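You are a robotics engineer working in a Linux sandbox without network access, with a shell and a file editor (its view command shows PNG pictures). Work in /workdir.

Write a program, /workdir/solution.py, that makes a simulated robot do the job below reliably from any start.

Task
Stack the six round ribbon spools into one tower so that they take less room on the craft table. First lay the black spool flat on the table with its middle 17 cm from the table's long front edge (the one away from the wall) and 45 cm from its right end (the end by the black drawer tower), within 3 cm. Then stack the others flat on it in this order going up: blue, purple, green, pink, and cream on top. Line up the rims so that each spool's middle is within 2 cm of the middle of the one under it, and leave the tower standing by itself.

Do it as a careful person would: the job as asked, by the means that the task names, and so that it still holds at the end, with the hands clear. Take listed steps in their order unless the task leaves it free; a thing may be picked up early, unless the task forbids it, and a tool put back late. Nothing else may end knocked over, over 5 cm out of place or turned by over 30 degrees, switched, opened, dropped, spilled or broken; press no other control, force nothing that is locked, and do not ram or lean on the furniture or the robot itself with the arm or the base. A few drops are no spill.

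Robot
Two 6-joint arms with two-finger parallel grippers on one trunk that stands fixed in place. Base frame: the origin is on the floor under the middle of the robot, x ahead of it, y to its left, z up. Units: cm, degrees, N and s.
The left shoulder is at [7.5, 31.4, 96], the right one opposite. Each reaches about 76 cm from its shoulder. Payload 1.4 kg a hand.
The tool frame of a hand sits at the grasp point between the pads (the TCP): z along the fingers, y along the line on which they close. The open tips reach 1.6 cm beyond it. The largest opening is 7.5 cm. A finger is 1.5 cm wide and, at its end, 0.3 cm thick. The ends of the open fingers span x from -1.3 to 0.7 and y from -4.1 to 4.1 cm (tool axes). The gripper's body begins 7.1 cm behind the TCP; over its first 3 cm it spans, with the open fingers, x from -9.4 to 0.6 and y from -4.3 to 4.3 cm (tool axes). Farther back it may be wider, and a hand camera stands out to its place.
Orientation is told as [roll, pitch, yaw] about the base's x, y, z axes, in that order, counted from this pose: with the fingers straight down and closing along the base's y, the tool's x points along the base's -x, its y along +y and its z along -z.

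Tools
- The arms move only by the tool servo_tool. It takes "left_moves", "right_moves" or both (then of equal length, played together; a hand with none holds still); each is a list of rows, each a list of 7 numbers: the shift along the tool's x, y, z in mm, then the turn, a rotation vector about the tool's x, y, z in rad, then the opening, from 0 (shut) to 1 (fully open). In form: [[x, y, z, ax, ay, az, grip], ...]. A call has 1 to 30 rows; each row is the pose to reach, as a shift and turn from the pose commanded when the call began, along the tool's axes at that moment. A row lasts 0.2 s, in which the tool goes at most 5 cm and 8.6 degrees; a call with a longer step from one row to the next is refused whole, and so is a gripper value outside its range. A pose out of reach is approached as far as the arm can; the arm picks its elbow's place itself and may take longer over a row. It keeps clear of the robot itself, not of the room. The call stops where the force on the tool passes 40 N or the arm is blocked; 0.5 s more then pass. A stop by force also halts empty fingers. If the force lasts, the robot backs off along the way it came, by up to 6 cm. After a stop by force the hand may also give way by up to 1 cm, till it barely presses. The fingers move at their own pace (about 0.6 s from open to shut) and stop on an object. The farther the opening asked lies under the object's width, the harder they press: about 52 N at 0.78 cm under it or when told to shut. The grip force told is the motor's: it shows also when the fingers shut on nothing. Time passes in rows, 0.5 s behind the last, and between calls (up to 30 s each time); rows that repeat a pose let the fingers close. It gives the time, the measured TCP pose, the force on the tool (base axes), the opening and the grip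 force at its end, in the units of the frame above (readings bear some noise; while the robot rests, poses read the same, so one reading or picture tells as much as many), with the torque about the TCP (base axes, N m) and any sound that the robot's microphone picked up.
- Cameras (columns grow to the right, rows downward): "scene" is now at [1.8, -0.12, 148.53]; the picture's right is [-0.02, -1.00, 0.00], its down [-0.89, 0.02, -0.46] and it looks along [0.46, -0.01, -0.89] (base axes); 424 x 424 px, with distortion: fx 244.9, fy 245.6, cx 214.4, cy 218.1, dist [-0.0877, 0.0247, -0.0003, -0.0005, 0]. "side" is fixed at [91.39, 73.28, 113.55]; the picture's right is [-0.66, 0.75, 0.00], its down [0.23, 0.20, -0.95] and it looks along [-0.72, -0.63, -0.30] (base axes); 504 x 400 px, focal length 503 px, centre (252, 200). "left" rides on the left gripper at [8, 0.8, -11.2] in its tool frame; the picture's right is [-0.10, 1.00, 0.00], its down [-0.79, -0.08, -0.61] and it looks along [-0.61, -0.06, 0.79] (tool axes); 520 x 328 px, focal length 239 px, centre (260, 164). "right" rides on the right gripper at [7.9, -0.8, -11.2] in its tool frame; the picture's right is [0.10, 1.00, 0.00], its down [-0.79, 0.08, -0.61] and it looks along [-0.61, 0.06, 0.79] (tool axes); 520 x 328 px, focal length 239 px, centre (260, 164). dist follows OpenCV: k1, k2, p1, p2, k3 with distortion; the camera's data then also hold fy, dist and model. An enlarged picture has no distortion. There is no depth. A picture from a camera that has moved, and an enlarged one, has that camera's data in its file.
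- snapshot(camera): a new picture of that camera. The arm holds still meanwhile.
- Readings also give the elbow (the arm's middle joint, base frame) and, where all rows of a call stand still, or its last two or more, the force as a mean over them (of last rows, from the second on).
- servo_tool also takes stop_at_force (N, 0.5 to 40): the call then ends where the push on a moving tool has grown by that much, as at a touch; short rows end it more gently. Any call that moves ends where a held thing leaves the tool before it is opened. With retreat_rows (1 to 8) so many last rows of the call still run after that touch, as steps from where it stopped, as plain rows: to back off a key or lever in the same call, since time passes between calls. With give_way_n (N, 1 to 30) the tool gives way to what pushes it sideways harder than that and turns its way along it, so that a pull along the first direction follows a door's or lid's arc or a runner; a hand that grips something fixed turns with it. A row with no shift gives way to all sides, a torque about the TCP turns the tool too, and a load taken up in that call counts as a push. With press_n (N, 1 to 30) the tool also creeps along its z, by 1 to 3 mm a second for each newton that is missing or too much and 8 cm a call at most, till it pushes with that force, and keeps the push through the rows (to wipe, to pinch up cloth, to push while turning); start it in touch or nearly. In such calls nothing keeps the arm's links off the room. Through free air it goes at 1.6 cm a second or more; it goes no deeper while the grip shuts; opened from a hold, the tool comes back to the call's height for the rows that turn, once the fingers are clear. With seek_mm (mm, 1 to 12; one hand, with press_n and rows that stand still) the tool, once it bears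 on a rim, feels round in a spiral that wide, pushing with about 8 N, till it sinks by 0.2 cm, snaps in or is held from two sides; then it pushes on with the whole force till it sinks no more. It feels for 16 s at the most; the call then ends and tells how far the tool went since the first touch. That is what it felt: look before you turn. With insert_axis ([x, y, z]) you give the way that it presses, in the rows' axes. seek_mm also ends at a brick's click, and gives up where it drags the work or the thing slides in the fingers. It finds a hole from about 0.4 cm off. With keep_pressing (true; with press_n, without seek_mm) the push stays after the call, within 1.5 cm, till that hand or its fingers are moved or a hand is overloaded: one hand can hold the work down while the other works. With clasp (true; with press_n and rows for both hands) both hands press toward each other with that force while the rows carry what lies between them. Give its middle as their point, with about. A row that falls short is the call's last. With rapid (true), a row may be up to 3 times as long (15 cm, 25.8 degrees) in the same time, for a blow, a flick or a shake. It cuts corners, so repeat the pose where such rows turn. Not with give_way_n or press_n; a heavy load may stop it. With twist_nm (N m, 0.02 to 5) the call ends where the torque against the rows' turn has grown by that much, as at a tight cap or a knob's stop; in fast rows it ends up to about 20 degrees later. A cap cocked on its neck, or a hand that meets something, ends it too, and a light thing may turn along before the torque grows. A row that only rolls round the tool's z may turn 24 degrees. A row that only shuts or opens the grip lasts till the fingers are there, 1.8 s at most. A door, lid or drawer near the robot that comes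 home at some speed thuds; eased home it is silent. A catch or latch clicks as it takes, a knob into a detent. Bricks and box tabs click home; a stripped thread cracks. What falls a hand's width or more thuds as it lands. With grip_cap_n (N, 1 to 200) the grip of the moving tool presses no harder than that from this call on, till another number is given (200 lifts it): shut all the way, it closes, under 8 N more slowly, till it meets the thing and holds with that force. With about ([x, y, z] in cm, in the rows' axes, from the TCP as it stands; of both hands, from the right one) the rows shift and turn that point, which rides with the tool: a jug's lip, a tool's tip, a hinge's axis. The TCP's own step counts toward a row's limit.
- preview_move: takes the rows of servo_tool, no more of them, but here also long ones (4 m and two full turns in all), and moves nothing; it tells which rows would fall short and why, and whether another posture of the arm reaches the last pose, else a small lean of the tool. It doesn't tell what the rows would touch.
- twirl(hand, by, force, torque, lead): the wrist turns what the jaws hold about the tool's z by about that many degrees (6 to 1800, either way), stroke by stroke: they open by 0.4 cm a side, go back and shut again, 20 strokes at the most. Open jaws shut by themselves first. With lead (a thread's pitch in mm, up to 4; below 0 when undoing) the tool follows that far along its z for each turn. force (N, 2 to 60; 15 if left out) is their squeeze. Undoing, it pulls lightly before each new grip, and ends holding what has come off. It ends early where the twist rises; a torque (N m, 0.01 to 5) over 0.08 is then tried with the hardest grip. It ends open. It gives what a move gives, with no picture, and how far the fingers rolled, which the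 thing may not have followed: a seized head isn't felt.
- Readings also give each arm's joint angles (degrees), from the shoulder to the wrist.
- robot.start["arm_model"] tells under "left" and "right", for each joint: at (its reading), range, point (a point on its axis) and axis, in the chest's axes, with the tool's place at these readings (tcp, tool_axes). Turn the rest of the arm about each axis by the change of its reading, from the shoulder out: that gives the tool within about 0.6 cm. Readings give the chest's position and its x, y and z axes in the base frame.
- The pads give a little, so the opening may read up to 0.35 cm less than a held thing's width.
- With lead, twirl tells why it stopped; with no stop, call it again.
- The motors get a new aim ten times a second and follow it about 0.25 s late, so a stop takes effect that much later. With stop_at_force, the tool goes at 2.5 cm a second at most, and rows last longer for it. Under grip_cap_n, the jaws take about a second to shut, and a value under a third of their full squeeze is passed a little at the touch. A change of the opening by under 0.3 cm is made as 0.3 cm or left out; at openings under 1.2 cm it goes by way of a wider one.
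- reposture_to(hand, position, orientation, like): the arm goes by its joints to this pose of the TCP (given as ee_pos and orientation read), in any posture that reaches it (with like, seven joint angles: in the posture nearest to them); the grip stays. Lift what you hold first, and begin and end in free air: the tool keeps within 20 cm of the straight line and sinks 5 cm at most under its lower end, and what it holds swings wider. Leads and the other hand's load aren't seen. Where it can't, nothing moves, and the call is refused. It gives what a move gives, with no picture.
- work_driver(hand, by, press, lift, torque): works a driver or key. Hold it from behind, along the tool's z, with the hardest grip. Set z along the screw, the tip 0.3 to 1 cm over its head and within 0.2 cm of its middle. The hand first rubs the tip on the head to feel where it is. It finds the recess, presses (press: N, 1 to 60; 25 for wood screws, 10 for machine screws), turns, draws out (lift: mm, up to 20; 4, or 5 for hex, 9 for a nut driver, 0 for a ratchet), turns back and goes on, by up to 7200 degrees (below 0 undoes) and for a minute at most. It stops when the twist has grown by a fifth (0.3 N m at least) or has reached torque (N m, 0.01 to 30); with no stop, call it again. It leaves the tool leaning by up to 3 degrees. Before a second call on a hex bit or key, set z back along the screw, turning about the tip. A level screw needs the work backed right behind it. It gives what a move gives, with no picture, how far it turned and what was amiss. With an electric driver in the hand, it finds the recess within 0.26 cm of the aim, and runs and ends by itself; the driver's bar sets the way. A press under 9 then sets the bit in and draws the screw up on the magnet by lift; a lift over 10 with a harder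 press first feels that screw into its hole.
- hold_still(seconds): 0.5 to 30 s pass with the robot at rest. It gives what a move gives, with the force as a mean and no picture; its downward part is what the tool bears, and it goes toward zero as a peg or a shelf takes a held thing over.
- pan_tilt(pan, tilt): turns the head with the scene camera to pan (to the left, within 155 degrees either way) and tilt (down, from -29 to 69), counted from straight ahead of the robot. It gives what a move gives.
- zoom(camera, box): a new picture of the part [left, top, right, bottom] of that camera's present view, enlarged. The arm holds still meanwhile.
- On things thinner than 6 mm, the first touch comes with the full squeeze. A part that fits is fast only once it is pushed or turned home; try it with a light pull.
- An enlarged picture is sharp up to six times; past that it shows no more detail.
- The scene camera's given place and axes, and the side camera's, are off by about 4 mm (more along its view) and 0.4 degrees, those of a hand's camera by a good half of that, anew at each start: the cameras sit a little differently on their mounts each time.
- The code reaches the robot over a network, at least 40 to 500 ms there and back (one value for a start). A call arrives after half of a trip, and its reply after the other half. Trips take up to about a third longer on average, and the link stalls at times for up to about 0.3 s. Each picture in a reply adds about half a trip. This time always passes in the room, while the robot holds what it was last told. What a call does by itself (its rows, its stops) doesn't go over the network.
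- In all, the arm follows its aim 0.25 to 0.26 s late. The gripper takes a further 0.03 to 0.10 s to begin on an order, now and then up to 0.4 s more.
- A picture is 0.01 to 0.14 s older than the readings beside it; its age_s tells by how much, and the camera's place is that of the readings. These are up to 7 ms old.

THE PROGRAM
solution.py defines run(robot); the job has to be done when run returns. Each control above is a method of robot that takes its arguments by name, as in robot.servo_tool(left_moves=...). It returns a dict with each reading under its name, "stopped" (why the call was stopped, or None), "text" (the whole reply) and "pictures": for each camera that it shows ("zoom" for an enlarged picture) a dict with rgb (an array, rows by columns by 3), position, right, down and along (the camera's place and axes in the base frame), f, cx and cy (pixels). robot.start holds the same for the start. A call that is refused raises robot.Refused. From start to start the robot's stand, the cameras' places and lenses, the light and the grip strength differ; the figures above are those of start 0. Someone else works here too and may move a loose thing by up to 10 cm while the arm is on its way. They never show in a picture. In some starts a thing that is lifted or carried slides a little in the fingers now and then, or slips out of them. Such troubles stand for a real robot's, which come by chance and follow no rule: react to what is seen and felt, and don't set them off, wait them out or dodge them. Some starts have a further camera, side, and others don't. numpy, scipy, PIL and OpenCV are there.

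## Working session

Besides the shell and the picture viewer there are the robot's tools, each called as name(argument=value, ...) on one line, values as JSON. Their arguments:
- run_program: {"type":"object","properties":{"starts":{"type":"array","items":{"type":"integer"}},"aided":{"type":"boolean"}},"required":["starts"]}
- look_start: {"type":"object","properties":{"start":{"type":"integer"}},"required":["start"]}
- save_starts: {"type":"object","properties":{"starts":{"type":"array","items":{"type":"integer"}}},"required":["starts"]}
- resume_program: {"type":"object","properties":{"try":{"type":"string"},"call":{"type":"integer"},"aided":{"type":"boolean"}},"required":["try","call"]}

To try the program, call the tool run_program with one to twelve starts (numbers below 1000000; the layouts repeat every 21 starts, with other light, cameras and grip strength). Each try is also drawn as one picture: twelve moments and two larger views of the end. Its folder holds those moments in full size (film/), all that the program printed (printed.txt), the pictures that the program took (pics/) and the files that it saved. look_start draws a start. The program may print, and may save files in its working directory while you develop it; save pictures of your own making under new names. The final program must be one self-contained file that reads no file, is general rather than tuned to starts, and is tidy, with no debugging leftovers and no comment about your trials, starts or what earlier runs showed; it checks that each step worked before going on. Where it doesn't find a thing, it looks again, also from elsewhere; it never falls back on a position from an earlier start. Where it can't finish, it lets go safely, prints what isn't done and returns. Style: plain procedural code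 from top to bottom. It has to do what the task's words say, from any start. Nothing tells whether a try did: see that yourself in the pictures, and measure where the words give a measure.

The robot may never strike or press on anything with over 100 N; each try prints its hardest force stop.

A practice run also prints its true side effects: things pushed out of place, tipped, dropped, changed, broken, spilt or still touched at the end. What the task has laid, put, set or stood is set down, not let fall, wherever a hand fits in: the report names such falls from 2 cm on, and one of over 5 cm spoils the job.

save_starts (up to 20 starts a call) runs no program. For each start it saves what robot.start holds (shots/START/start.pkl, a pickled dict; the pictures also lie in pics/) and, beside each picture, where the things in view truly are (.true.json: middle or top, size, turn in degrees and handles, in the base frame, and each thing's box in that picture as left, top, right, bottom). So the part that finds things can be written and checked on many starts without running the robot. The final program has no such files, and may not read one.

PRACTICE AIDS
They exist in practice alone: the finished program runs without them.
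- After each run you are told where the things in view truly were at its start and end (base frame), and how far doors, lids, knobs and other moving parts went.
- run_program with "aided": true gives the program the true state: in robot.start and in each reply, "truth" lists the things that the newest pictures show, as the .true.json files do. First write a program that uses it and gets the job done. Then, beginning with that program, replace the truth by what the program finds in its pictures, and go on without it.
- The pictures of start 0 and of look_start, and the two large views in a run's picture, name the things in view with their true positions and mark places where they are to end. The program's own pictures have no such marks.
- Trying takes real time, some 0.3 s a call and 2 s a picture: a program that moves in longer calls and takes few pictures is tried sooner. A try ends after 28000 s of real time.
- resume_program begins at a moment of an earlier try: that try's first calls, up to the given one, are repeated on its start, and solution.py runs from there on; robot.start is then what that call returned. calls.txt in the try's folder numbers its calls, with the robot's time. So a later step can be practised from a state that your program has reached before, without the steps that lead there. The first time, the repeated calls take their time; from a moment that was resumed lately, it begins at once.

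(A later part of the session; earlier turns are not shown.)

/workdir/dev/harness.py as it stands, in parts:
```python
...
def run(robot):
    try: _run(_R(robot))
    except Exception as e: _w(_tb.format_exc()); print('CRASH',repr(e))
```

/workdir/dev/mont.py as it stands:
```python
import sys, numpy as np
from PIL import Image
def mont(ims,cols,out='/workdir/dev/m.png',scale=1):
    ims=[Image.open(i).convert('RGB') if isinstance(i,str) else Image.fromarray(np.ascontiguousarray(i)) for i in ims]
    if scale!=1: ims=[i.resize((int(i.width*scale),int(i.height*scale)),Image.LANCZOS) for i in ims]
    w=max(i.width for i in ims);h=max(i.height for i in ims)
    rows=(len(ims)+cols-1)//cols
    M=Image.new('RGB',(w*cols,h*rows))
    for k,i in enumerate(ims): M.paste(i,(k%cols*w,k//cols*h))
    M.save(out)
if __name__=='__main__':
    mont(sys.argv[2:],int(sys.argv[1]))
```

View /workdir/runs/008_start0/film.png

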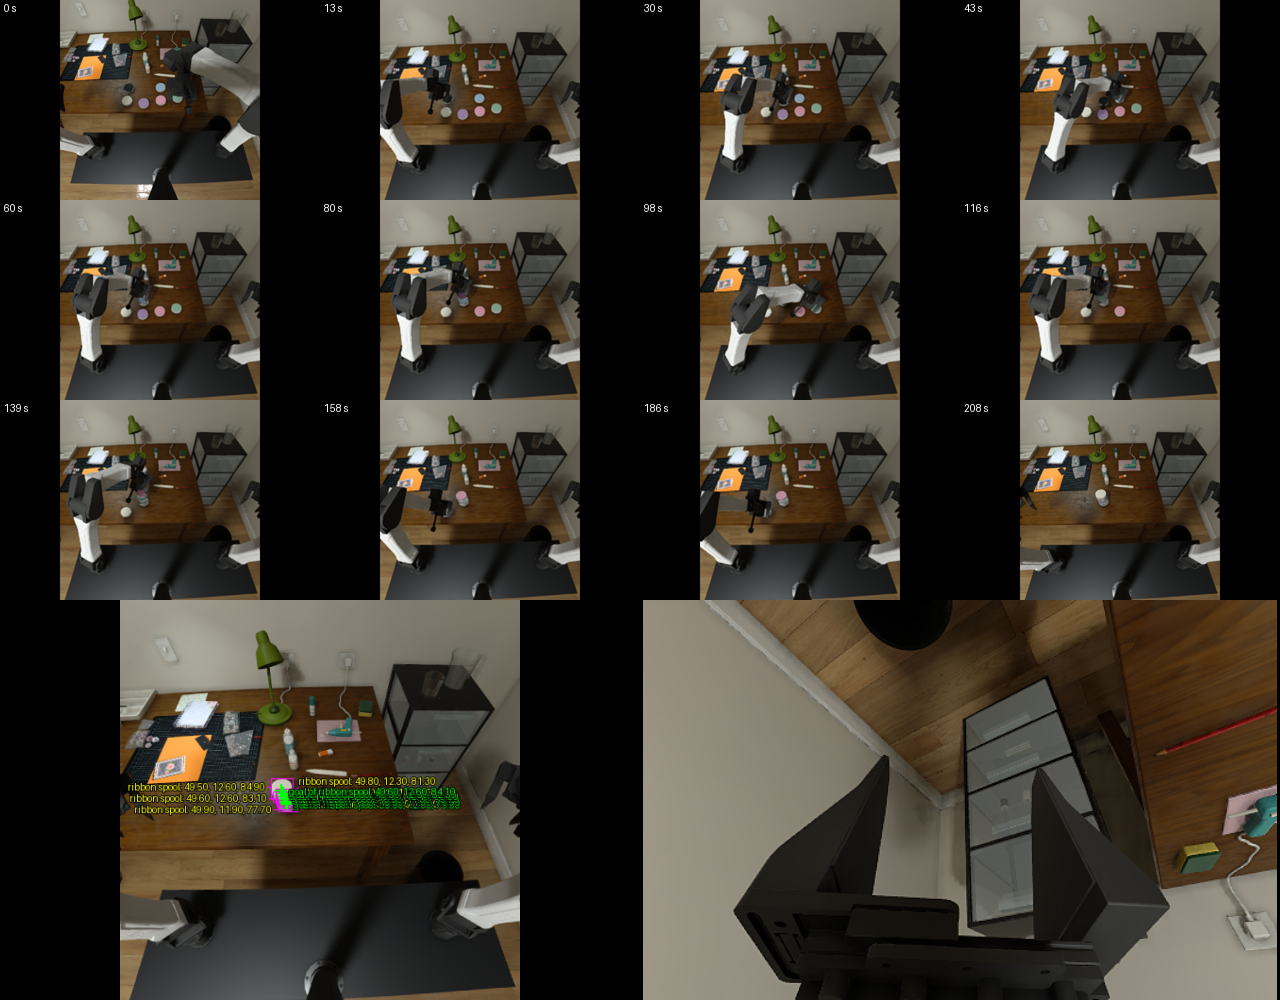

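```bash
cd /workdir; cat > dev/sum.py <<'E'
import sys,re,glob,ast
import numpy as np
N="black blue purple green pink cream".split()
for d in sorted(sum([glob.glob(a) for a in sys.argv[1:]],[])):
    L=open(d+'/trace.txt').read().split('\n'); out=[]; call=0; cur=''
    for l in L:
        m=re.match(r'  #(\d+)',l)
        if m: call=int(m.group(1))
        if l.startswith(' next_step'):
            m=re.search(r'name:(\w+), top:(\[.*?\]), hand:(\w+), tilt:(\d+).*under:(\w+)',l)
            cur=f"{m.group(1)}/{m.group(3)[0]}{m.group(4)}>{m.group(5)}@{call}" if m else f'END@{call}'
            out.append(cur)
        elif l.startswith('<pick = None'): out.append(f'PICKFAIL@{call}')
        elif l.startswith('<put = False'): out.append(f'PUTFAIL@{call}')
        elif re.match(r'  #\d+ [\d.]+ [lr] ',l):
            t=re.search(r'q4=[\d.]+ (.*)',l).group(1).strip()
            if t: out.append(f'[{call}:{t[:90]}]')
        elif l.startswith('Traceback'): out.append('CRASH '+L[-2])
    print(d.split('/')[-1],' '.join(out))
E
python3 dev/sum.py 'runs/008*'; grep -n "truth\|sight_spool() = None\|^<p" runs/008_start0/trace.txt | cut -c1-200 | tail -32
```

```text
008_start0 black/l24>None@11 blue/l24>black@33 purple/l24>blue@57 green/l28>purple@82 pink/l24>green@106 cream/l24>pink@130 PUTFAIL@144 cream/l24>pink@153 END@178
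293:     truth [([49.9, 11.9, 75.9], 0), ([49.9, 11.9, 77.7], 0), ([49.9, 12.1, 79.5], 0), ([49.8, 12.2, 81.3], 0), ([41.0, 0.0, 75.9], 0), ([41.0, 24.0, 75.9], 0)]
299:     truth [([49.9, 11.9, 75.9], 0), ([49.9, 11.9, 77.7], 0), ([49.9, 12.1, 79.5], 0), ([49.8, 12.2, 81.3], 0), ([41.0, 0.0, 75.9], 0), ([41.0, 24.0, 75.9], 0)]
306:     truth [([49.9, 11.9, 75.9], 0), ([49.9, 11.9, 77.7], 0), ([49.9, 12.1, 79.5], 0), ([49.8, 12.2, 81.3], 0), ([41.0, 0.0, 75.9], 0), ([41.0, 24.0, 75.9], 0)]
310:<pick = <top [40.77 -0.8  77.34] lean 1.0 q 0.69 tool [-0.45  0.11  0.29] n [-0.38  0.01 -0.92]>
316:     truth [([49.9, 11.9, 75.9], 0), ([49.9, 11.9, 77.7], 0), ([49.9, 12.1, 79.5], 0), ([49.8, 12.2, 81.3], 0), ([49.4, 11.6, 87.0], 1), ([41.0, 24.0, 75.9], 0)]
323:     truth [([49.9, 11.9, 75.9], 0), ([49.9, 11.9, 77.7], 0), ([49.9, 12.1, 79.5], 0), ([49.8, 12.2, 81.3], 0), ([49.9, 12.6, 84.1], 0), ([41.0, 24.0, 75.9], 0)]
327:<put = True
333:     truth [([49.9, 11.9, 75.9], 0), ([49.9, 11.9, 77.7], 0), ([49.9, 12.1, 79.5], 0), ([49.8, 12.3, 81.3], 0), ([49.6, 12.6, 83.1], 0), ([41.0, 24.0, 75.9], 0)]
336:     truth [([49.9, 11.9, 75.9], 0), ([49.9, 11.9, 77.7], 0), ([49.9, 12.1, 79.5], 0), ([49.8, 12.3, 81.3], 0), ([49.6, 12.6, 83.1], 0), ([41.0, 24.0, 75.9], 0)]
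339:     truth [([49.9, 11.9, 75.9], 0), ([49.9, 11.9, 77.7], 0), ([49.9, 12.1, 79.5], 0), ([49.8, 12.3, 81.3], 0), ([49.6, 12.6, 83.1], 0), ([41.0, 24.0, 75.9], 0)]
346:     truth [([49.9, 11.9, 75.9], 0), ([49.9, 11.9, 77.7], 0), ([49.9, 12.1, 79.5], 0), ([49.8, 12.3, 81.3], 0), ([49.6, 12.6, 83.1], 0), ([41.0, 24.0, 75.9], 0)]
353:     truth [([49.9, 11.9, 75.9], 0), ([49.9, 11.9, 77.7], 0), ([49.9, 12.1, 79.5], 0), ([49.8, 12.3, 81.3], 0), ([49.6, 12.6, 83.1], 0), ([41.0, 24.0, 75.9], 0)]
360:     truth [([49.9, 11.9, 75.9], 0), ([49.9, 11.9, 77.7], 0), ([49.9, 12.1, 79.5], 0), ([49.8, 12.3, 81.3], 0), ([49.6, 12.6, 83.1], 0), ([41.0, 24.0, 75.9], 0)]
366:     truth [([49.9, 11.9, 75.9], 0), ([49.9, 11.9, 77.7], 0), ([49.9, 12.1, 79.5], 0), ([49.8, 12.3, 81.3], 0), ([49.6, 12.6, 83.1], 0), ([41.0, 24.0, 75.9], 0)]
370:<pick = <top [41.01 23.87 77.01] lean 0.6 q 1.00 tool [-0.38 -0.03  0.35] n [-0.42  0.01 -0.91]>
376:     truth [([49.9, 11.9, 75.9], 0), ([49.9, 11.9, 77.7], 0), ([49.9, 12.1, 79.5], 0), ([49.8, 12.3, 81.3], 0), ([49.6, 12.6, 83.1], 0), ([49.9, 13.0, 88.3], 1)]
378: sight_spool() = None
379:<put = False
389:     truth [([49.9, 11.9, 75.9], 0), ([49.9, 11.9, 77.7], 0), ([49.9, 12.1, 79.5], 0), ([49.8, 12.3, 81.3], 0), ([49.6, 12.6, 83.1], 0), ([41.2, 24.1, 75.9], 0)]
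392:     truth [([49.9, 11.9, 75.9], 0), ([49.9, 11.9, 77.7], 0), ([49.9, 12.1, 79.5], 0), ([49.8, 12.3, 81.3], 0), ([49.6, 12.6, 83.1], 0), ([41.2, 24.1, 75.9], 0)]
395:     truth [([49.9, 11.9, 75.9], 0), ([49.9, 11.9, 77.7], 0), ([49.9, 12.1, 79.5], 0), ([49.8, 12.3, 81.3], 0), ([49.6, 12.6, 83.1], 0), ([41.2, 24.1, 75.9], 0)]
402:     truth [([49.9, 11.9, 75.9], 0), ([49.9, 11.9, 77.7], 0), ([49.9, 12.1, 79.5], 0), ([49.8, 12.3, 81.3], 0), ([49.6, 12.6, 83.1], 0), ([41.2, 24.1, 75.9], 0)]
409:     truth [([49.9, 11.9, 75.9], 0), ([49.9, 11.9, 77.7], 0), ([49.9, 12.1, 79.5], 0), ([49.8, 12.3, 81.3], 0), ([49.6, 12.6, 83.1], 0), ([41.2, 24.1, 75.9], 0)]
416:     truth [([49.9, 11.9, 75.9], 0), ([49.9, 11.9, 77.7], 0), ([49.9, 12.1, 79.5], 0), ([49.8, 12.3, 81.3], 0), ([49.6, 12.6, 83.1], 0), ([41.2, 24.1, 75.9], 0)]
423:     truth [([49.9, 11.9, 75.9], 0), ([49.9, 11.9, 77.7], 0), ([49.9, 12.1, 79.5], 0), ([49.8, 12.3, 81.3], 0), ([49.6, 12.6, 83.1], 0), ([41.2, 24.1, 75.9], 0)]
427:<pick = <top [41.16 23.92 77.01] lean 0.5 q 0.97 tool [-0.11  0.14  0.28] n [-0.41  0.   -0.91]>
433:     truth [([49.9, 11.9, 75.9], 0), ([49.9, 11.9, 77.7], 0), ([49.9, 12.1, 79.5], 0), ([49.8, 12.3, 81.3], 0), ([49.6, 12.6, 83.1], 0), ([49.9, 12.7, 88.8], 1)]
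440:     truth [([49.9, 11.9, 75.9], 0), ([49.9, 11.9, 77.7], 0), ([49.9, 12.1, 79.5], 0), ([49.8, 12.3, 81.3], 0), ([49.6, 12.6, 83.1], 0), ([49.4, 12.7, 85.8], 1)]
444:<put = True
450:     truth [([49.9, 11.9, 75.9], 0), ([49.9, 11.9, 77.7], 0), ([49.9, 12.1, 79.5], 0), ([49.8, 12.3, 81.3], 0), ([49.6, 12.6, 83.1], 0), ([49.5, 12.6, 84.9], 0)]
453:     truth [([49.9, 11.9, 75.9], 0), ([49.9, 11.9, 77.7], 0), ([49.9, 12.1, 79.5], 0), ([49.8, 12.3, 81.3], 0), ([49.6, 12.6, 83.1], 0), ([49.5, 12.6, 84.9], 0)]
456:     truth [([49.9, 11.9, 75.9], 0), ([49.9, 11.9, 77.7], 0), ([49.9, 12.1, 79.5], 0), ([49.8, 12.3, 81.3], 0), ([49.6, 12.6, 83.1], 0), ([49.5, 12.6, 84.9], 0)]
```

run_program(starts=[1,2,3,4,5,6,7,8], aided=true)

```text
start 1: the program ran to its end; ended at 169 s after 152 calls; force stops 0; side effects: none; picture: runs/009_start1/film.png
truly, at the start (base frame, cm): ribbon spool middle [47.0, 19.0, 75.9], turned -90.0 degrees; craft table front strip top [41.5, 50.0, 75.0], turned -90.0 degrees; ribbon spool middle [47.0, -5.0, 75.9], turned -90.0 degrees; ribbon spool middle [34.0, 7.0, 75.9], turned -90.0 degrees; ribbon spool middle [38.0, -17.0, 75.9], turned -90.0 degrees; ribbon spool middle [36.0, -5.0, 75.9], turned -90.0 degrees; ribbon spool middle [36.0, 19.0, 75.9], turned -90.0 degrees; rose picture panel middle [65.1, 60.0, 75.3], turned -165.0 degrees; bone folder middle [59.5, -8.3, 75.2], turned 82.0 degrees; card sheet middle [70.9, 56.1, 75.2], its own corners [[56.7, 66.8, 75.2], [57.2, 44.8, 75.2], [85.2, 45.4, 75.2], [84.7, 67.4, 75.2]], 100% lying open; paper glue bottle middle [63.0, 5.0, 80.6], turned 80.0 degrees; pencil middle [57.5, -27.0, 75.4], turned -87.0 degrees
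truly, at the end (base frame, cm): ribbon spool middle [45.1, 7.5, 75.9], turned -106.0 degrees; craft table front strip top [41.5, 50.0, 75.0], turned -90.0 degrees; ribbon spool middle [45.1, 7.6, 77.7], turned -79.0 degrees; ribbon spool middle [45.2, 7.7, 79.5], turned -80.0 degrees; ribbon spool middle [45.3, 7.8, 81.3], turned -64.0 degrees; ribbon spool middle [45.2, 8.0, 83.1], turned -70.0 degrees; ribbon spool middle [45.0, 8.0, 84.9], turned -100.0 degrees; pencil middle [57.5, -27.0, 75.4], turned -87.0 degrees
truly, parts that move: glue gun trigger slides from 0 (shut) to 12 (open) mm: -0 at the start, -0 to -0 on the way, -0 at the end

start 2: the program ran to its end; ended at 273 s after 206 calls; force stops 0; side effects: none; picture: runs/009_start2/film.png
truly, at the start (base frame, cm): ribbon spool middle [52.0, 19.0, 75.9], turned -90.0 degrees; craft table front strip top [46.5, 50.0, 75.0], turned -90.0 degrees; ribbon spool middle [52.0, -5.0, 75.9], turned -90.0 degrees; ribbon spool middle [39.0, 7.0, 75.9], turned -90.0 degrees; ribbon spool middle [43.0, -17.0, 75.9], turned -90.0 degrees; ribbon spool middle [41.0, -5.0, 75.9], turned -90.0 degrees; ribbon spool middle [41.0, 19.0, 75.9], turned -90.0 degrees; bone folder middle [64.5, -8.3, 75.2], turned 82.0 degrees; pencil middle [62.5, -27.0, 75.4], turned -87.0 degrees
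truly, at the end (base frame, cm): ribbon spool middle [50.6, 7.2, 75.9], turned -103.0 degrees; craft table front strip top [46.5, 50.0, 75.0], turned -90.0 degrees; ribbon spool middle [50.7, 7.3, 77.7], turned -80.0 degrees; ribbon spool middle [50.7, 7.7, 79.5], turned -83.0 degrees; ribbon spool middle [51.1, 8.0, 81.3], turned -72.0 degrees; ribbon spool middle [51.1, 8.0, 83.1], turned -71.0 degrees; ribbon spool middle [50.8, 8.0, 84.9], turned -99.0 degrees

start 3: the program ran to its end; ended at 259 s after 154 calls; force stops 0; side effects: none; picture: runs/009_start3/film.png
truly, at the start (base frame, cm): ribbon spool middle [52.0, 24.0, 75.9], turned -90.0 degrees; craft table front strip top [46.5, 55.0, 75.0], turned -90.0 degrees; ribbon spool middle [52.0, 0.0, 75.9], turned -90.0 degrees; ribbon spool middle [39.0, 12.0, 75.9], turned -90.0 degrees; ribbon spool middle [43.0, -12.0, 75.9], turned -90.0 degrees; ribbon spool middle [41.0, 0.0, 75.9], turned -90.0 degrees; ribbon spool middle [41.0, 24.0, 75.9], turned -90.0 degrees; pencil middle [62.5, -22.0, 75.4], turned -87.0 degrees; bone folder middle [64.5, -3.3, 75.2], turned 82.0 degrees; paper glue bottle middle [68.0, 10.0, 80.6], turned 80.0 degrees
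truly, at the end (base frame, cm): ribbon spool middle [51.0, 12.0, 75.9], turned -104.0 degrees; craft table front strip top [46.5, 55.0, 75.0], turned -90.0 degrees; ribbon spool middle [51.1, 12.1, 77.7], turned -78.0 degrees; ribbon spool middle [51.2, 12.1, 79.5], turned -83.0 degrees; ribbon spool middle [51.1, 12.3, 81.3], turned -63.0 degrees; ribbon spool middle [51.1, 12.4, 83.1], turned -71.0 degrees; ribbon spool middle [51.1, 12.3, 84.9], turned -102.0 degrees

start 4: the program ran to its end; ended at 221 s after 161 calls; force stops 0; side effects: none; picture: runs/009_start4/film.png
truly, at the start (base frame, cm): ribbon spool middle [47.0, 19.0, 75.9], turned -90.0 degrees; craft table front strip top [41.5, 50.0, 75.0], turned -90.0 degrees; ribbon spool middle [47.0, -5.0, 75.9], turned -90.0 degrees; ribbon spool middle [34.0, 7.0, 75.9], turned -90.0 degrees; ribbon spool middle [38.0, -17.0, 75.9], turned -90.0 degrees; ribbon spool middle [36.0, -5.0, 75.9], turned -90.0 degrees; ribbon spool middle [36.0, 19.0, 75.9], turned -90.0 degrees; paper glue bottle middle [63.0, 5.0, 80.6], turned 80.0 degrees; bone folder middle [59.5, -8.3, 75.2], turned 82.0 degrees; pencil middle [57.5, -27.0, 75.4], turned -87.0 degrees; ivory paper rosebud middle [70.6, 32.4, 75.7], turned -12.0 degrees; tacky glue bottle middle [72.0, 7.0, 81.5], turned 85.0 degrees; small pale pink paper rose middle [71.6, 29.9, 75.9], turned 89.0 degrees
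truly, at the end (base frame, cm): ribbon spool middle [44.9, 7.4, 75.9], turned -88.0 degrees; craft table front strip top [41.5, 50.0, 75.0], turned -90.0 degrees; ribbon spool middle [45.0, 7.4, 77.7], turned -83.0 degrees; ribbon spool middle [45.2, 7.5, 79.5], turned -82.0 degrees; ribbon spool middle [45.2, 7.5, 81.3], turned -63.0 degrees; ribbon spool middle [45.1, 7.7, 83.1], turned -70.0 degrees; ribbon spool middle [45.1, 7.6, 84.9], turned -100.0 degrees; pencil middle [57.5, -27.0, 75.4], turned -87.0 degrees

start 5: the program ran to its end; ended at 212 s after 157 calls; force stops 0; side effects: none; picture: runs/009_start5/film.png
truly, at the start (base frame, cm): ribbon spool middle [52.0, 19.0, 75.9], turned -90.0 degrees; craft table front strip top [46.5, 50.0, 75.0], turned -90.0 degrees; ribbon spool middle [52.0, -5.0, 75.9], turned -90.0 degrees; ribbon spool middle [39.0, 7.0, 75.9], turned -90.0 degrees; ribbon spool middle [43.0, -17.0, 75.9], turned -90.0 degrees; ribbon spool middle [41.0, -5.0, 75.9], turned -90.0 degrees; ribbon spool middle [41.0, 19.0, 75.9], turned -90.0 degrees; bone folder middle [64.5, -8.3, 75.2], turned 82.0 degrees; pencil middle [62.5, -27.0, 75.4], turned -87.0 degrees; paper glue bottle middle [68.0, 5.0, 80.6], turned 80.0 degrees
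truly, at the end (base frame, cm): ribbon spool middle [50.0, 7.4, 75.9], turned -103.0 degrees; craft table front strip top [46.5, 50.0, 75.0], turned -90.0 degrees; ribbon spool middle [50.2, 7.4, 77.7], turned -80.0 degrees; ribbon spool middle [50.2, 7.6, 79.5], turned -82.0 degrees; ribbon spool middle [50.2, 7.7, 81.3], turned -69.0 degrees; ribbon spool middle [50.3, 7.9, 83.1], turned -70.0 degrees; ribbon spool middle [50.4, 7.8, 84.9], turned -98.0 degrees
truly, parts that move: glue gun switch slides from 0 (shut) to 7 (open) mm: 0 at the start, 0 to 0 on the way, 0 at the end

start 6: the program ran to its end; ended at 228 s after 162 calls; force stops 0; side effects: none; picture: runs/009_start6/film.png
truly, at the start (base frame, cm): ribbon spool middle [52.0, 24.0, 75.9], turned -90.0 degrees; craft table front strip top [46.5, 55.0, 75.0], turned -90.0 degrees; ribbon spool middle [52.0, 0.0, 75.9], turned -90.0 degrees; ribbon spool middle [39.0, 12.0, 75.9], turned -90.0 degrees; ribbon spool middle [43.0, -12.0, 75.9], turned -90.0 degrees; ribbon spool middle [41.0, 0.0, 75.9], turned -90.0 degrees; ribbon spool middle [41.0, 24.0, 75.9], turned -90.0 degrees; bone folder middle [64.5, -3.3, 75.2], turned 82.0 degrees; pencil middle [62.5, -22.0, 75.4], turned -87.0 degrees; paper glue bottle middle [68.0, 10.0, 80.6], turned 80.0 degrees
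truly, at the end (base frame, cm): ribbon spool middle [51.3, 13.3, 75.9], turned -103.0 degrees; craft table front strip top [46.5, 55.0, 75.0], turned -90.0 degrees; ribbon spool middle [51.3, 13.5, 77.7], turned -76.0 degrees; ribbon spool middle [51.3, 13.6, 79.5], turned -96.0 degrees; ribbon spool middle [51.2, 13.7, 81.3], turned -61.0 degrees; ribbon spool middle [51.2, 13.7, 83.1], turned -73.0 degrees; ribbon spool middle [51.1, 13.7, 84.9], turned -101.0 degrees

start 7: the program ran to its end; ended at 189 s after 163 calls; force stops 0; side effects: none; picture: runs/009_start7/film.png
truly, at the start (base frame, cm): ribbon spool middle [47.0, 19.0, 75.9], turned -90.0 degrees; craft table front strip top [41.5, 50.0, 75.0], turned -90.0 degrees; ribbon spool middle [47.0, -5.0, 75.9], turned -90.0 degrees; ribbon spool middle [34.0, 7.0, 75.9], turned -90.0 degrees; ribbon spool middle [38.0, -17.0, 75.9], turned -90.0 degrees; ribbon spool middle [36.0, -5.0, 75.9], turned -90.0 degrees; ribbon spool middle [36.0, 19.0, 75.9], turned -90.0 degrees; bone folder middle [59.5, -8.3, 75.2], turned 82.0 degrees; paper glue bottle middle [63.0, 5.0, 80.6], turned 80.0 degrees; pencil middle [57.5, -27.0, 75.4], turned -87.0 degrees
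truly, at the end (base frame, cm): ribbon spool middle [44.8, 8.0, 75.9], turned -105.0 degrees; craft table front strip top [41.5, 50.0, 75.0], turned -90.0 degrees; ribbon spool middle [45.0, 7.9, 77.7], turned -79.0 degrees; ribbon spool middle [45.2, 7.8, 79.5], turned -81.0 degrees; ribbon spool middle [45.2, 8.1, 81.3], turned -73.0 degrees; ribbon spool middle [45.3, 8.1, 83.1], turned -79.0 degrees; ribbon spool middle [45.1, 7.9, 84.9], turned -97.0 degrees; pencil middle [57.5, -27.0, 75.4], turned -87.0 degrees
truly, parts that move: glue gun trigger slides from 0 (shut) to 12 (open) mm: -0 at the start, -0 to -0 on the way, -0 at the end

start 8: the program ran to its end; ended at 208 s after 177 calls; force stops 0; side effects: none; picture: runs/009_start8/film.png
truly, at the start (base frame, cm): ribbon spool middle [52.0, 19.0, 75.9], turned -90.0 degrees; craft table front strip top [46.5, 50.0, 75.0], turned -90.0 degrees; ribbon spool middle [52.0, -5.0, 75.9], turned -90.0 degrees; ribbon spool middle [39.0, 7.0, 75.9], turned -90.0 degrees; ribbon spool middle [43.0, -17.0, 75.9], turned -90.0 degrees; ribbon spool middle [41.0, -5.0, 75.9], turned -90.0 degrees; ribbon spool middle [41.0, 19.0, 75.9], turned -90.0 degrees; bone folder middle [64.5, -8.3, 75.2], turned 82.0 degrees; pencil middle [62.5, -27.0, 75.4], turned -87.0 degrees; paper glue bottle middle [68.0, 5.0, 80.6], turned 80.0 degrees
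truly, at the end (base frame, cm): ribbon spool middle [50.2, 8.1, 75.9], turned -104.0 degrees; craft table front strip top [46.5, 50.0, 75.0], turned -90.0 degrees; ribbon spool middle [50.2, 8.1, 77.7], turned -80.0 degrees; ribbon spool middle [50.3, 8.3, 79.5], turned -82.0 degrees; ribbon spool middle [50.0, 8.3, 81.3], turned -65.0 degrees; ribbon spool middle [49.8, 8.4, 83.1], turned -72.0 degrees; ribbon spool middle [49.7, 8.5, 84.9], turned -99.0 degrees
```

```bash
cd /workdir; python3 dev/sum.py 'runs/009*'
```

```text
009_start1 black/l24>None@11 blue/l24>black@32 purple/l24>blue@56 green/l28>purple@80 pink/l24>green@104 cream/l24>pink@129 END@152
009_start2 black/l24>None@11 blue/l32>black@35 purple/l24>blue@58 green/l36>purple@84 PICKFAIL@93 green/l36>purple@99 PICKFAIL@108 green/l36>purple@114 PICKFAIL@125 green/r36>purple@131 pink/l24>green@154 cream/l24>pink@180 END@206
009_start3 black/l24>None@11 blue/l24>black@34 purple/l24>blue@59 green/l28>purple@82 pink/l24>green@106 cream/l24>pink@130 END@154
009_start4 black/l24>None@11 PICKFAIL@16 black/r24>None@20 blue/l24>black@42 purple/l24>blue@66 green/l28>purple@89 pink/l24>green@113 cream/l24>pink@137 END@161
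009_start5 black/l24>None@11 blue/l32>black@32 purple/l24>blue@56 green/r32>purple@81 pink/l24>green@105 cream/l24>pink@131 END@157
009_start6 black/l24>None@11 blue/l24>black@34 purple/l24>blue@59 PICKFAIL@64 purple/l24>blue@69 green/l24>purple@92 pink/l24>green@116 cream/l24>pink@139 END@162
009_start7 black/l24>None@11 blue/l24>black@36 purple/l24>blue@58 green/r24>purple@82 pink/l24>green@106 PICKFAIL@111 pink/r28>green@116 cream/l24>pink@139 END@163
009_start8 black/l24>None@11 blue/l28>black@34 purple/l24>blue@57 green/l32>purple@80 pink/l24>green@106 cream/l24>pink@130 PUTFAIL@144 cream/l24>pink@152 END@177
```

```bash
cd /workdir; cat > dev/tr.sh <<'E'
#!/bin/sh
# usage: tr.sh RUN FROM TO
awk -v a=$2 -v b=$3 '/^  #[0-9]+/{n=substr($1,2)+0} n>=a&&n<=b' /workdir/runs/$1/trace.txt | grep -v "fit_mount\|^ settle" | cut -c1-${4:-200}
E
chmod +x dev/tr.sh; dev/tr.sh 009_start2 84 94; dev/tr.sh 009_start2 106 108;  dev/tr.sh 009_start2 118 125; echo; dev/tr.sh 009_start4 11 19;  echo; dev/tr.sh 009_start6 60 68; echo; dev/tr.sh 009_start7 107 115; echo; dev/tr.sh 009_start8 142 144
```

```text
  #84 zoom {'camera': 'scene', 'box': [120, 145, 179, 204]}
     truth [([50.7, 7.2, 75.9], 0), ([50.7, 7.3, 77.7], 0), ([50.6, 7.7, 79.5], 0), ([43.0, -17.0, 75.9], 0), ([41.0, -5.0, 75.9], 0), ([41.0, 19.0, 75.9], 0)]
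 close_look() = None
<survey None {cream:<top [42.11 19.54 76.8 ] lean 0.0 q 0.99>, green:<top [ 43.71 -16.69  76.8 ] lean 0.0 q 0.97>, pink:<top [41.83 -4.62 76.8 ] lean 0.0 q 0.99>, black:<top [51.7   7.63 76.8 ] lean 0
 next_step() = {name:green, top:[51.66  8.05 82.2 ], hand:left, tilt:36, pick_yaw:-51.07, put_yaw:-25.68, cost:4.62, under:purple}
>pick({name:green, top:[51.66  8.05 82.2 ], hand:left, tilt:36, pick_yaw:-51.07, put_yaw:-25.68, cost:4.62, under:purple})
  #85 113.7 l n=23 last=[ 24.2  -54.31  10.99] g=1.0 pos=[39.52, -11.62, 85.21] ori=[0.9, -35.4, -54.5] F=[-0.1, 0.2, 3.5] w=7.5 gf=0.1 q4=82.3  
  #86 zoom {'camera': 'left', 'box': [100, 0, 420, 202]}
     truth [([50.7, 7.2, 75.9], 0), ([50.7, 7.3, 77.7], 0), ([50.6, 7.7, 79.5], 0), ([43.0, -17.0, 75.9], 0), ([41.0, -5.0, 75.9], 0), ([41.0, 19.0, 75.9], 0)]
 sight_spool() = <top [ 43.59 -16.61  76.52] lean 0.1 q 0.96 tool [ 0.06  0.02 10.77] n [-0.6  -0.01 -0.8 ]>
 learn_skew() = None [-1.02 -1.48 -3.15]
  #87 116.3 l n=7 last=[1.48 0.06 6.27] g=1.0 pos=[40.63, -13.08, 78.74] ori=[1.0, -33.8, -55.1] F=[-4.7, 5.5, 1.4] w=7.5 gf=0.1 q4=77.5  
  #88 117.3 l n=1 last=[-0.77  0.11 -0.09] g=1.0 pos=[41.24, -13.9, 79.43] ori=[1.3, -35.2, -55.3] F=[2.0, -3.3, -0.8] w=7.5 gf=0.0 q4=75.2  
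  #89 zoom {'camera': 'left', 'box': [130, 45, 390, 209]}
     truth [([50.7, 7.2, 75.9], 0), ([50.7, 7.3, 77.7], 0), ([50.6, 7.7, 79.5], 0), ([43.0, -17.0, 75.9], 0), ([41.0, -5.0, 75.9], 0), ([41.0, 19.0, 75.9], 0)]
 sight_spool() = <top [ 43.59 -16.67  76.52] lean 0.3 q 0.89 tool [-1.23  0.1   4.44] n [-0.6 -0.  -0.8]>
 learn_skew() = None [-1.04 -1.47 -3.25]
  #90 119.1 l n=3 last=[1.2  0.07 2.43] g=1.0 pos=[41.38, -13.91, 76.64] ori=[1.3, -34.0, -55.1] F=[-3.1, 3.1, 1.7] w=7.5 gf=0.0 q4=73.8  
  #91 zoom {'camera': 'left', 'box': [130, 45, 390, 209]}
     truth [([50.7, 7.2, 75.9], 0), ([50.7, 7.3, 77.7], 0), ([50.6, 7.7, 79.5], 0), ([43.0, -17.0, 75.9], 0), ([41.0, -5.0, 75.9], 0), ([41.0, 19.0, 75.9], 0)]
 sight_spool() = <top [ 43.64 -16.64  76.56] lean 0.1 q 0.83 tool [-2.84  0.07  2.1 ] n [-0.58 -0.   -0.81]>
 learn_skew() = None [-1.08 -1.44 -3.24]
  #92 121.1 l n=4 last=[-2.62  0.23  1.71] g=1.0 pos=[43.53, -16.49, 76.83] ori=[1.4, -35.0, -55.1] F=[-7.3, 9.8, 2.7] w=7.5 gf=0.1 q4=59.1  
  #93 zoom {'camera': 'left', 'box': [130, 45, 390, 209]}
     truth [([50.7, 7.2, 75.9], 0), ([50.7, 7.3, 77.7], 0), ([50.6, 7.7, 79.5], 0), ([43.0, -17.1, 75.9], 0), ([41.0, -5.0, 75.9], 0), ([41.0, 19.0, 75.9], 0)]
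 sight_spool() = None
<pick = None
  #94 123.1 l n=4 last=[ 0.1  -0.08 -4.  ] g=1.0 pos=[41.93, -14.62, 78.83] ori=[1.3, -33.8, -55.2] F=[2.3, -2.4, -2.4] w=7.5 gf=0.1 q4=68.6  
  #106 141.9 l n=3 last=[-2.15  0.28  1.67] g=1.0 pos=[43.68, -16.53, 76.85] ori=[1.9, -34.9, -41.2] F=[-5.7, 7.1, 0.7] w=7.5 gf=0.1 q4=56.2  
  #107 142.9 l n=1 last=[ 0.4   0.08 -0.03] g=1.0 pos=[43.47, -16.29, 76.65] ori=[2.0, -34.1, -41.4] F=[-2.8, 3.1, 1.3] w=7.5 gf=0.2 q4=56.3  
  #108 zoom {'camera': 'left', 'box': [130, 45, 390, 209]}
     truth [([50.7, 7.2, 75.9], 0), ([50.7, 7.3, 77.7], 0), ([50.6, 7.7, 79.5], 0), ([43.0, -17.1, 75.9], 0), ([41.0, -5.0, 75.9], 0), ([41.0, 19.0, 75.9], 0)]
 sight_spool() = None
<pick = None
  #118 161.1 l n=1 last=[-0.76  0.16 -0.11] g=1.0 pos=[42.17, -13.37, 79.63] ori=[0.9, -35.7, -70.4] F=[-2.3, 4.4, -0.5] w=7.5 gf=0.1 q4=72.8  
  #119 zoom {'camera': 'left', 'box': [130, 45, 390, 209]}
     truth [([50.7, 7.2, 75.9], 0), ([50.7, 7.3, 77.7], 0), ([50.6, 7.7, 79.5], 0), ([43.0, -16.8, 75.9], 0), ([41.0, -5.0, 75.9], 0), ([41.0, 19.0, 75.9], 0)]
 sight_spool() = <top [ 43.6  -16.58  76.64] lean 0.8 q 0.79 tool [-1.03  0.    4.44] n [-0.6  0.  -0.8]>
 learn_skew() = None [-1.75 -1.52 -4.18]
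  #120 162.9 l n=3 last=[1.39 0.03 2.44] g=1.0 pos=[42.08, -13.35, 76.61] ori=[0.2, -34.4, -70.1] F=[-6.8, 7.5, 2.9] w=7.5 gf=0.1 q4=72.0  
  #121 163.8 l n=1 last=[-0.41  0.14  0.01] g=1.0 pos=[42.38, -13.74, 76.78] ori=[0.7, -35.1, -70.6] F=[-4.2, 4.2, 1.2] w=7.5 gf=0.1 q4=70.9  
  #122 zoom {'camera': 'left', 'box': [130, 45, 390, 209]}
     truth [([50.7, 7.2, 75.9], 0), ([50.7, 7.3, 77.7], 0), ([50.6, 7.7, 79.5], 0), ([43.0, -16.8, 75.9], 0), ([41.0, -5.0, 75.9], 0), ([41.0, 19.0, 75.9], 0)]
 sight_spool() = <top [ 43.64 -16.6   76.62] lean 0.7 q 0.73 tool [-2.4  -0.03  1.94] n [-0.59 -0.   -0.81]>
 learn_skew() = None [-1.8  -1.57 -4.12]
  #123 165.6 l n=3 last=[-2.2   0.19  1.58] g=1.0 pos=[43.55, -16.35, 77.0] ori=[0.9, -35.8, -71.2] F=[-6.6, 7.7, 0.6] w=7.5 gf=0.0 q4=58.1  
  #124 166.6 l n=1 last=[ 0.26 -0.03  0.12] g=1.0 pos=[43.56, -16.33, 76.85] ori=[0.4, -34.9, -71.0] F=[-6.0, 6.7, 0.3] w=7.5 gf=0.1 q4=56.1  
  #125 zoom {'camera': 'left', 'box': [130, 45, 390, 209]}
     truth [([50.7, 7.2, 75.9], 0), ([50.7, 7.3, 77.7], 0), ([50.6, 7.7, 79.5], 0), ([43.0, -16.8, 75.9], 0), ([41.0, -5.0, 75.9], 0), ([41.0, 19.0, 75.9], 0)]
 sight_spool() = None
<pick = None

  #11 zoom {'camera': 'scene', 'box': [153, 216, 226, 289]}
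     truth [([47.0, 19.0, 75.9], 0), ([47.0, -5.0, 75.9], 0), ([34.0, 7.0, 75.9], 0), ([38.0, -17.0, 75.9], 0), ([36.0, -5.0, 75.9], 0), ([36.0, 19.0, 75.9], 0)]
 close_look() = <top [33.84  7.5  76.62] lean 0.3 q 0.99>
 find_goal() = [44.56  7.9  75.  ]
<survey None {cream:<top [35.74 19.46 76.8 ] lean 0.0 q 1.00>, pink:<top [35.76 -4.51 76.8 ] lean 0.0 q 0.99>, blue:<top [46.68 -4.5  76.8 ] lean 0.0 q 0.98>, black:<top [46.7  19.47 76.8 ] lean 0.0 q
 next_step() = {name:black, top:[44.56  7.9  76.8 ], hand:left, tilt:24, pick_yaw:-14.51, put_yaw:-29.81, cost:3.42, under:None}
>pick({name:black, top:[44.56  7.9  76.8 ], hand:left, tilt:24, pick_yaw:-14.51, put_yaw:-29.81, cost:3.42, under:None})
  #12 15.8 l n=13 last=[  8.9  -26.95  13.91] g=1.0 pos=[40.47, 21.13, 84.78] ori=[-0.3, -25.1, -14.5] F=[-2.6, 0.2, 1.7] w=7.5 gf=0.2 q4=122.5  
  #13 zoom {'camera': 'left', 'box': [100, 0, 420, 202]}
     truth [([47.0, 19.0, 75.9], 0), ([47.0, -5.0, 75.9], 0), ([34.0, 7.0, 75.9], 0), ([38.0, -17.0, 75.9], 0), ([36.0, -5.0, 75.9], 0), ([36.0, 19.0, 75.9], 0)]
 sight_spool() = <top [46.91 18.91 76.51] lean 1.2 q 0.95 tool [-2.63 -0.48 10.31] n [-0.44 -0.02 -0.9 ]>
 learn_skew() = None [ 0.56 -0.97 -0.26]
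  #14 18.5 l n=7 last=[-0.42 -0.59  6.08] g=1.0 pos=[42.64, 19.85, 79.07] ori=[0.9, -22.2, -15.5] F=[-3.7, 0.7, 0.9] w=7.5 gf=0.0 q4=117.8  
  #15 19.4 l n=1 last=[-0.64  0.08 -0.15] g=1.0 pos=[43.33, 19.79, 79.41] ori=[0.7, -23.1, -14.5] F=[-7.2, 1.7, 0.9] w=7.5 gf=0.0 q4=116.8  
  #16 zoom {'camera': 'left', 'box': [130, 45, 390, 209]}
     truth [([43.4, 10.0, 75.9], 0), ([47.0, -5.0, 75.9], 0), ([34.0, 7.0, 75.9], 0), ([38.0, -17.0, 75.9], 0), ([36.0, -5.0, 75.9], 0), ([36.0, 19.0, 75.9], 0)]
 sight_spool() = None
<pick = None
  #17 21.6 l n=5 last=[ 0.07  0.04 -4.  ] g=1.0 pos=[42.14, 20.02, 82.69] ori=[0.8, -23.0, -14.6] F=[4.2, -0.3, -1.8] w=7.5 gf=0.0 q4=117.3  
  #18 24.6 l n=11 last=[ 10.97  22.15 -23.15] g=1.0 pos=[28.62, 46.03, 100.11] ori=[0.7, -14.3, 35.1] F=[-3.6, -2.8, -3.0] w=7.5 gf=0.0 q4=101.3  
>survey()
  #19 zoom {'camera': 'scene', 'box': [87, 92, 342, 347]}
     truth [([43.4, 10.0, 75.9], 0), ([47.0, -5.0, 75.9], 0), ([34.0, 7.0, 75.9], 0), ([38.0, -17.0, 75.9], 0), ([36.0, -5.0, 75.9], 0), ([36.0, 19.0, 75.9], 0)]
 find_all_spools() = {black:<top [43.  10.4 76.9] lean 0.3 q 0.96>, cream:<top [35.62 19.39 76.95] lean 0.4 q 0.91>, blue:<top [46.53 -4.5  76.97] lean 0.3 q 0.90>, pink:<top [35.68 -4.53 76.83] lean 

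  #60 85.2 l n=14 last=[ 17.67 -26.92  12.38] g=1.0 pos=[32.02, 15.56, 84.95] ori=[-1.6, -25.6, -31.1] F=[-1.3, 0.2, 2.7] w=7.51 gf=0.1 q4=136.4  
  #61 zoom {'camera': 'left', 'box': [100, 0, 420, 202]}
     truth [([51.3, 13.3, 75.9], 0), ([51.3, 13.5, 77.7], 0), ([39.0, 12.0, 75.9], 0), ([43.0, -12.0, 75.9], 0), ([41.0, 0.0, 75.9], 0), ([41.0, 24.0, 75.9], 0)]
 sight_spool() = <top [38.93 11.93 76.97] lean 0.3 q 0.96 tool [-3.79  0.18 10.48] n [-0.41  0.   -0.91]>
 learn_skew() = None [-2.26  0.81 -2.13]
  #62 88.0 l n=7 last=[-1.19  0.5   6.31] g=1.0 pos=[34.83, 14.13, 79.29] ori=[-1.4, -24.0, -31.7] F=[-3.0, 1.8, 2.7] w=7.51 gf=0.2 q4=132.9  
  #63 89.2 l n=1 last=[-0.8   0.1  -0.17] g=1.0 pos=[35.63, 13.81, 79.69] ori=[-1.3, -25.3, -31.4] F=[-5.1, 2.0, 0.8] w=7.51 gf=0.1 q4=132.0  
  #64 zoom {'camera': 'left', 'box': [130, 45, 390, 209]}
     truth [([51.3, 13.3, 75.9], 0), ([51.3, 13.5, 77.7], 0), ([43.9, 8.7, 75.9], 0), ([43.0, -12.0, 75.9], 0), ([41.0, 0.0, 75.9], 0), ([41.0, 24.0, 75.9], 0)]
 sight_spool() = None
<pick = None
  #65 91.3 l n=4 last=[-0.06 -0.16 -4.  ] g=1.0 pos=[34.61, 14.44, 83.3] ori=[-1.3, -25.6, -31.3] F=[2.4, -2.7, -1.4] w=7.51 gf=0.1 q4=131.9  
  #66 95.0 l n=14 last=[ 11.89  23.5  -24.76] g=1.0 pos=[28.84, 46.0, 100.08] ori=[-1.7, -16.0, 32.7] F=[-3.6, -3.5, -3.1] w=7.51 gf=0.0 q4=102.6  
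>survey()
  #67 zoom {'camera': 'scene', 'box': [102, 107, 327, 332]}
     truth [([51.3, 13.3, 75.9], 0), ([51.3, 13.5, 77.7], 0), ([43.9, 8.7, 75.9], 0), ([43.0, -12.0, 75.9], 0), ([41.0, 0.0, 75.9], 0), ([41.0, 24.0, 75.9], 0)]
 find_all_spools() = {purple:<top [42.66  9.04 76.71] lean 1.0 q 0.94>, pink:<top [39.8   0.42 76.86] lean 1.3 q 0.92>, cream:<top [39.89 24.16 76.68] lean 0.8 q 0.91>, green:<top [ 41.68 -11.37  76.9
  #68 zoom {'camera': 'scene', 'box': [158, 198, 220, 260]}
     truth [([51.3, 13.3, 75.9], 0), ([51.3, 13.5, 77.7], 0), ([43.9, 8.7, 75.9], 0), ([43.0, -12.0, 75.9], 0), ([41.0, 0.0, 75.9], 0), ([41.0, 24.0, 75.9], 0)]
 close_look() = <top [43.27  9.2  75.68] lean 0.6 q 0.98>

  #107 123.7 l n=19 last=[ 26.72 -39.83  10.24] g=1.0 pos=[30.93, 0.08, 84.81] ori=[-2.2, -26.7, -53.1] F=[0.8, -0.2, 2.4] w=7.5 gf=0.1 q4=115.6  
  #108 zoom {'camera': 'left', 'box': [100, 0, 420, 202]}
     truth [([44.8, 8.0, 75.9], 0), ([45.0, 7.9, 77.7], 0), ([45.2, 7.8, 79.5], 0), ([45.2, 8.1, 81.3], 0), ([36.0, -5.0, 75.9], 0), ([36.0, 19.0, 75.9], 0)]
 sight_spool() = <top [35.75 -5.28 77.12] lean 0.8 q 0.98 tool [-3.32  0.33  9.98] n [-0.41  0.   -0.91]>
 learn_skew() = None [-3.15  1.98 -2.46]
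  #109 125.8 l n=6 last=[-0.63  0.64  5.81] g=1.0 pos=[32.77, -2.09, 79.52] ori=[-2.3, -26.0, -53.2] F=[-2.8, 2.5, 2.0] w=7.5 gf=0.2 q4=111.3  
  #110 126.6 l n=1 last=[-0.46  0.25 -0.19] g=1.0 pos=[33.1, -2.35, 79.74] ori=[-2.4, -26.6, -53.3] F=[-1.4, 2.1, 1.4] w=7.5 gf=0.0 q4=110.7  
  #111 zoom {'camera': 'left', 'box': [130, 45, 390, 209]}
     truth [([44.8, 8.0, 75.9], 0), ([45.0, 7.9, 77.7], 0), ([45.2, 7.8, 79.5], 0), ([45.2, 8.1, 81.3], 0), ([40.6, -9.4, 75.9], 0), ([36.0, 19.0, 75.9], 0)]
 sight_spool() = None
<pick = None
  #112 128.4 l n=5 last=[-0.14 -0.22 -3.99] g=1.0 pos=[32.33, -1.5, 83.08] ori=[-2.3, -26.7, -53.5] F=[3.9, -4.3, -2.4] w=7.5 gf=0.2 q4=111.6  
  #113 132.4 l n=17 last=[ 28.28  24.23 -34.16] g=1.0 pos=[29.19, 46.24, 100.16] ori=[-2.8, -17.2, 32.2] F=[-2.4, -3.2, -3.5] w=7.5 gf=0.1 q4=102.6  
>survey()
  #114 zoom {'camera': 'scene', 'box': [94, 98, 336, 340]}
     truth [([44.8, 8.0, 75.9], 0), ([45.0, 7.9, 77.7], 0), ([45.2, 7.8, 79.5], 0), ([45.2, 8.1, 81.3], 0), ([40.6, -9.4, 75.9], 0), ([36.0, 19.0, 75.9], 0)]
 find_all_spools() = {pink:<top [39.62 -9.82 76.89] lean 0.6 q 0.92>, cream:<top [34.96 18.39 76.97] lean 0.1 q 0.89>, green:<top [45.27  7.8  80.49] lean 2.3 q 0.85>, black:<top [58.76 33.53 76.69] l
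  #115 zoom {'camera': 'scene', 'box': [202, 201, 269, 268]}
     truth [([44.8, 8.0, 75.9], 0), ([45.0, 7.9, 77.7], 0), ([45.2, 7.8, 79.5], 0), ([45.2, 8.1, 81.3], 0), ([40.6, -9.4, 75.9], 0), ([36.0, 19.0, 75.9], 0)]
 close_look() = <top [39.82 -9.85 76.51] lean 0.4 q 0.97>

  #142 166.7 l n=15 last=[-16.43  -7.35  -6.22] g=0.0 pos=[49.04, 8.03, 91.12] ori=[-0.7, -26.8, -27.2] F=[-5.1, 3.5, -1.2] w=7.11 gf=23.2 q4=78.8  
  #143 167.5 l n=1 last=[-0.29 -0.06 -0.01] g=0.0 pos=[49.15, 7.94, 91.16] ori=[-0.7, -27.0, -27.1] F=[-3.4, 2.6, -1.8] w=7.11 gf=22.9 q4=78.4  
  #144 zoom {'camera': 'left', 'box': [100, 0, 420, 202]}
     truth [([50.2, 8.1, 75.9], 0), ([50.2, 8.1, 77.7], 0), ([50.3, 8.3, 79.5], 0), ([50.0, 8.3, 81.3], 0), ([49.8, 8.4, 83.1], 0), ([49.5, 8.8, 89.1], 1)]
 sight_spool() = <top [49.3   7.87 90.84] lean 0.4 q 0.78 tool [-0.01  0.    0.33] n [-0.39 -0.   -0.92]>
 sight_spool() = None
<put = False
```

```bash
cd /workdir; cat > dev/pic.py <<'E'
import sys,re,glob
sys.path.insert(0,'/workdir/dev')
def picmap(run):
    calls=[int(m.group(1)) for l in open(f'/workdir/runs/{run}/trace.txt') if (m:=re.match(r'  #(\d+) (zoom|snapshot)',l))]
    files=[f for f in sorted(glob.glob(f'/workdir/runs/{run}/pics/*.png'),key=lambda f:int(f.split('/')[-1].split('_')[0])) if not f.split('/')[-1].startswith('000')]
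    return dict(zip(calls,files))
if __name__=='__main__':
    import subprocess
    fs=[]
    for a in sys.argv[2:]:
        r,cs=a.split(':'); m=picmap(r); fs+=[m[int(c)] for c in cs.split(',')]
    subprocess.run(['python3','/workdir/dev/mont.py',sys.argv[1],*fs])
E
python3 dev/pic.py 3 009_start2:91,93,125 009_start8:144 008_start0:144,120 2>&1 | tail -1; grep -n "zoom" runs/008_start0/trace.txt | sed -n 48,62p
```

```text
322:  #123 zoom {'camera': 'left', 'box': [130, 45, 390, 209]}
332:  #128 zoom {'camera': 'scene', 'box': [74, 79, 356, 360]}
335:  #129 zoom {'camera': 'scene', 'box': [133, 163, 211, 241]}
338:  #130 zoom {'camera': 'scene', 'box': [74, 131, 134, 191]}
345:  #132 zoom {'camera': 'left', 'box': [100, 0, 420, 202]}
352:  #135 zoom {'camera': 'left', 'box': [130, 45, 390, 209]}
359:  #138 zoom {'camera': 'left', 'box': [130, 45, 390, 209]}
365:  #140 zoom {'camera': 'left', 'box': [130, 45, 390, 209]}
375:  #144 zoom {'camera': 'left', 'box': [100, 0, 420, 202]}
388:  #151 zoom {'camera': 'scene', 'box': [74, 79, 356, 360]}
391:  #152 zoom {'camera': 'scene', 'box': [102, 199, 176, 273]}
394:  #153 zoom {'camera': 'scene', 'box': [74, 131, 134, 191]}
401:  #155 zoom {'camera': 'left', 'box': [100, 0, 420, 202]}
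408:  #158 zoom {'camera': 'left', 'box': [130, 45, 390, 209]}
415:  #161 zoom {'camera': 'left', 'box': [130, 45, 390, 209]}
```

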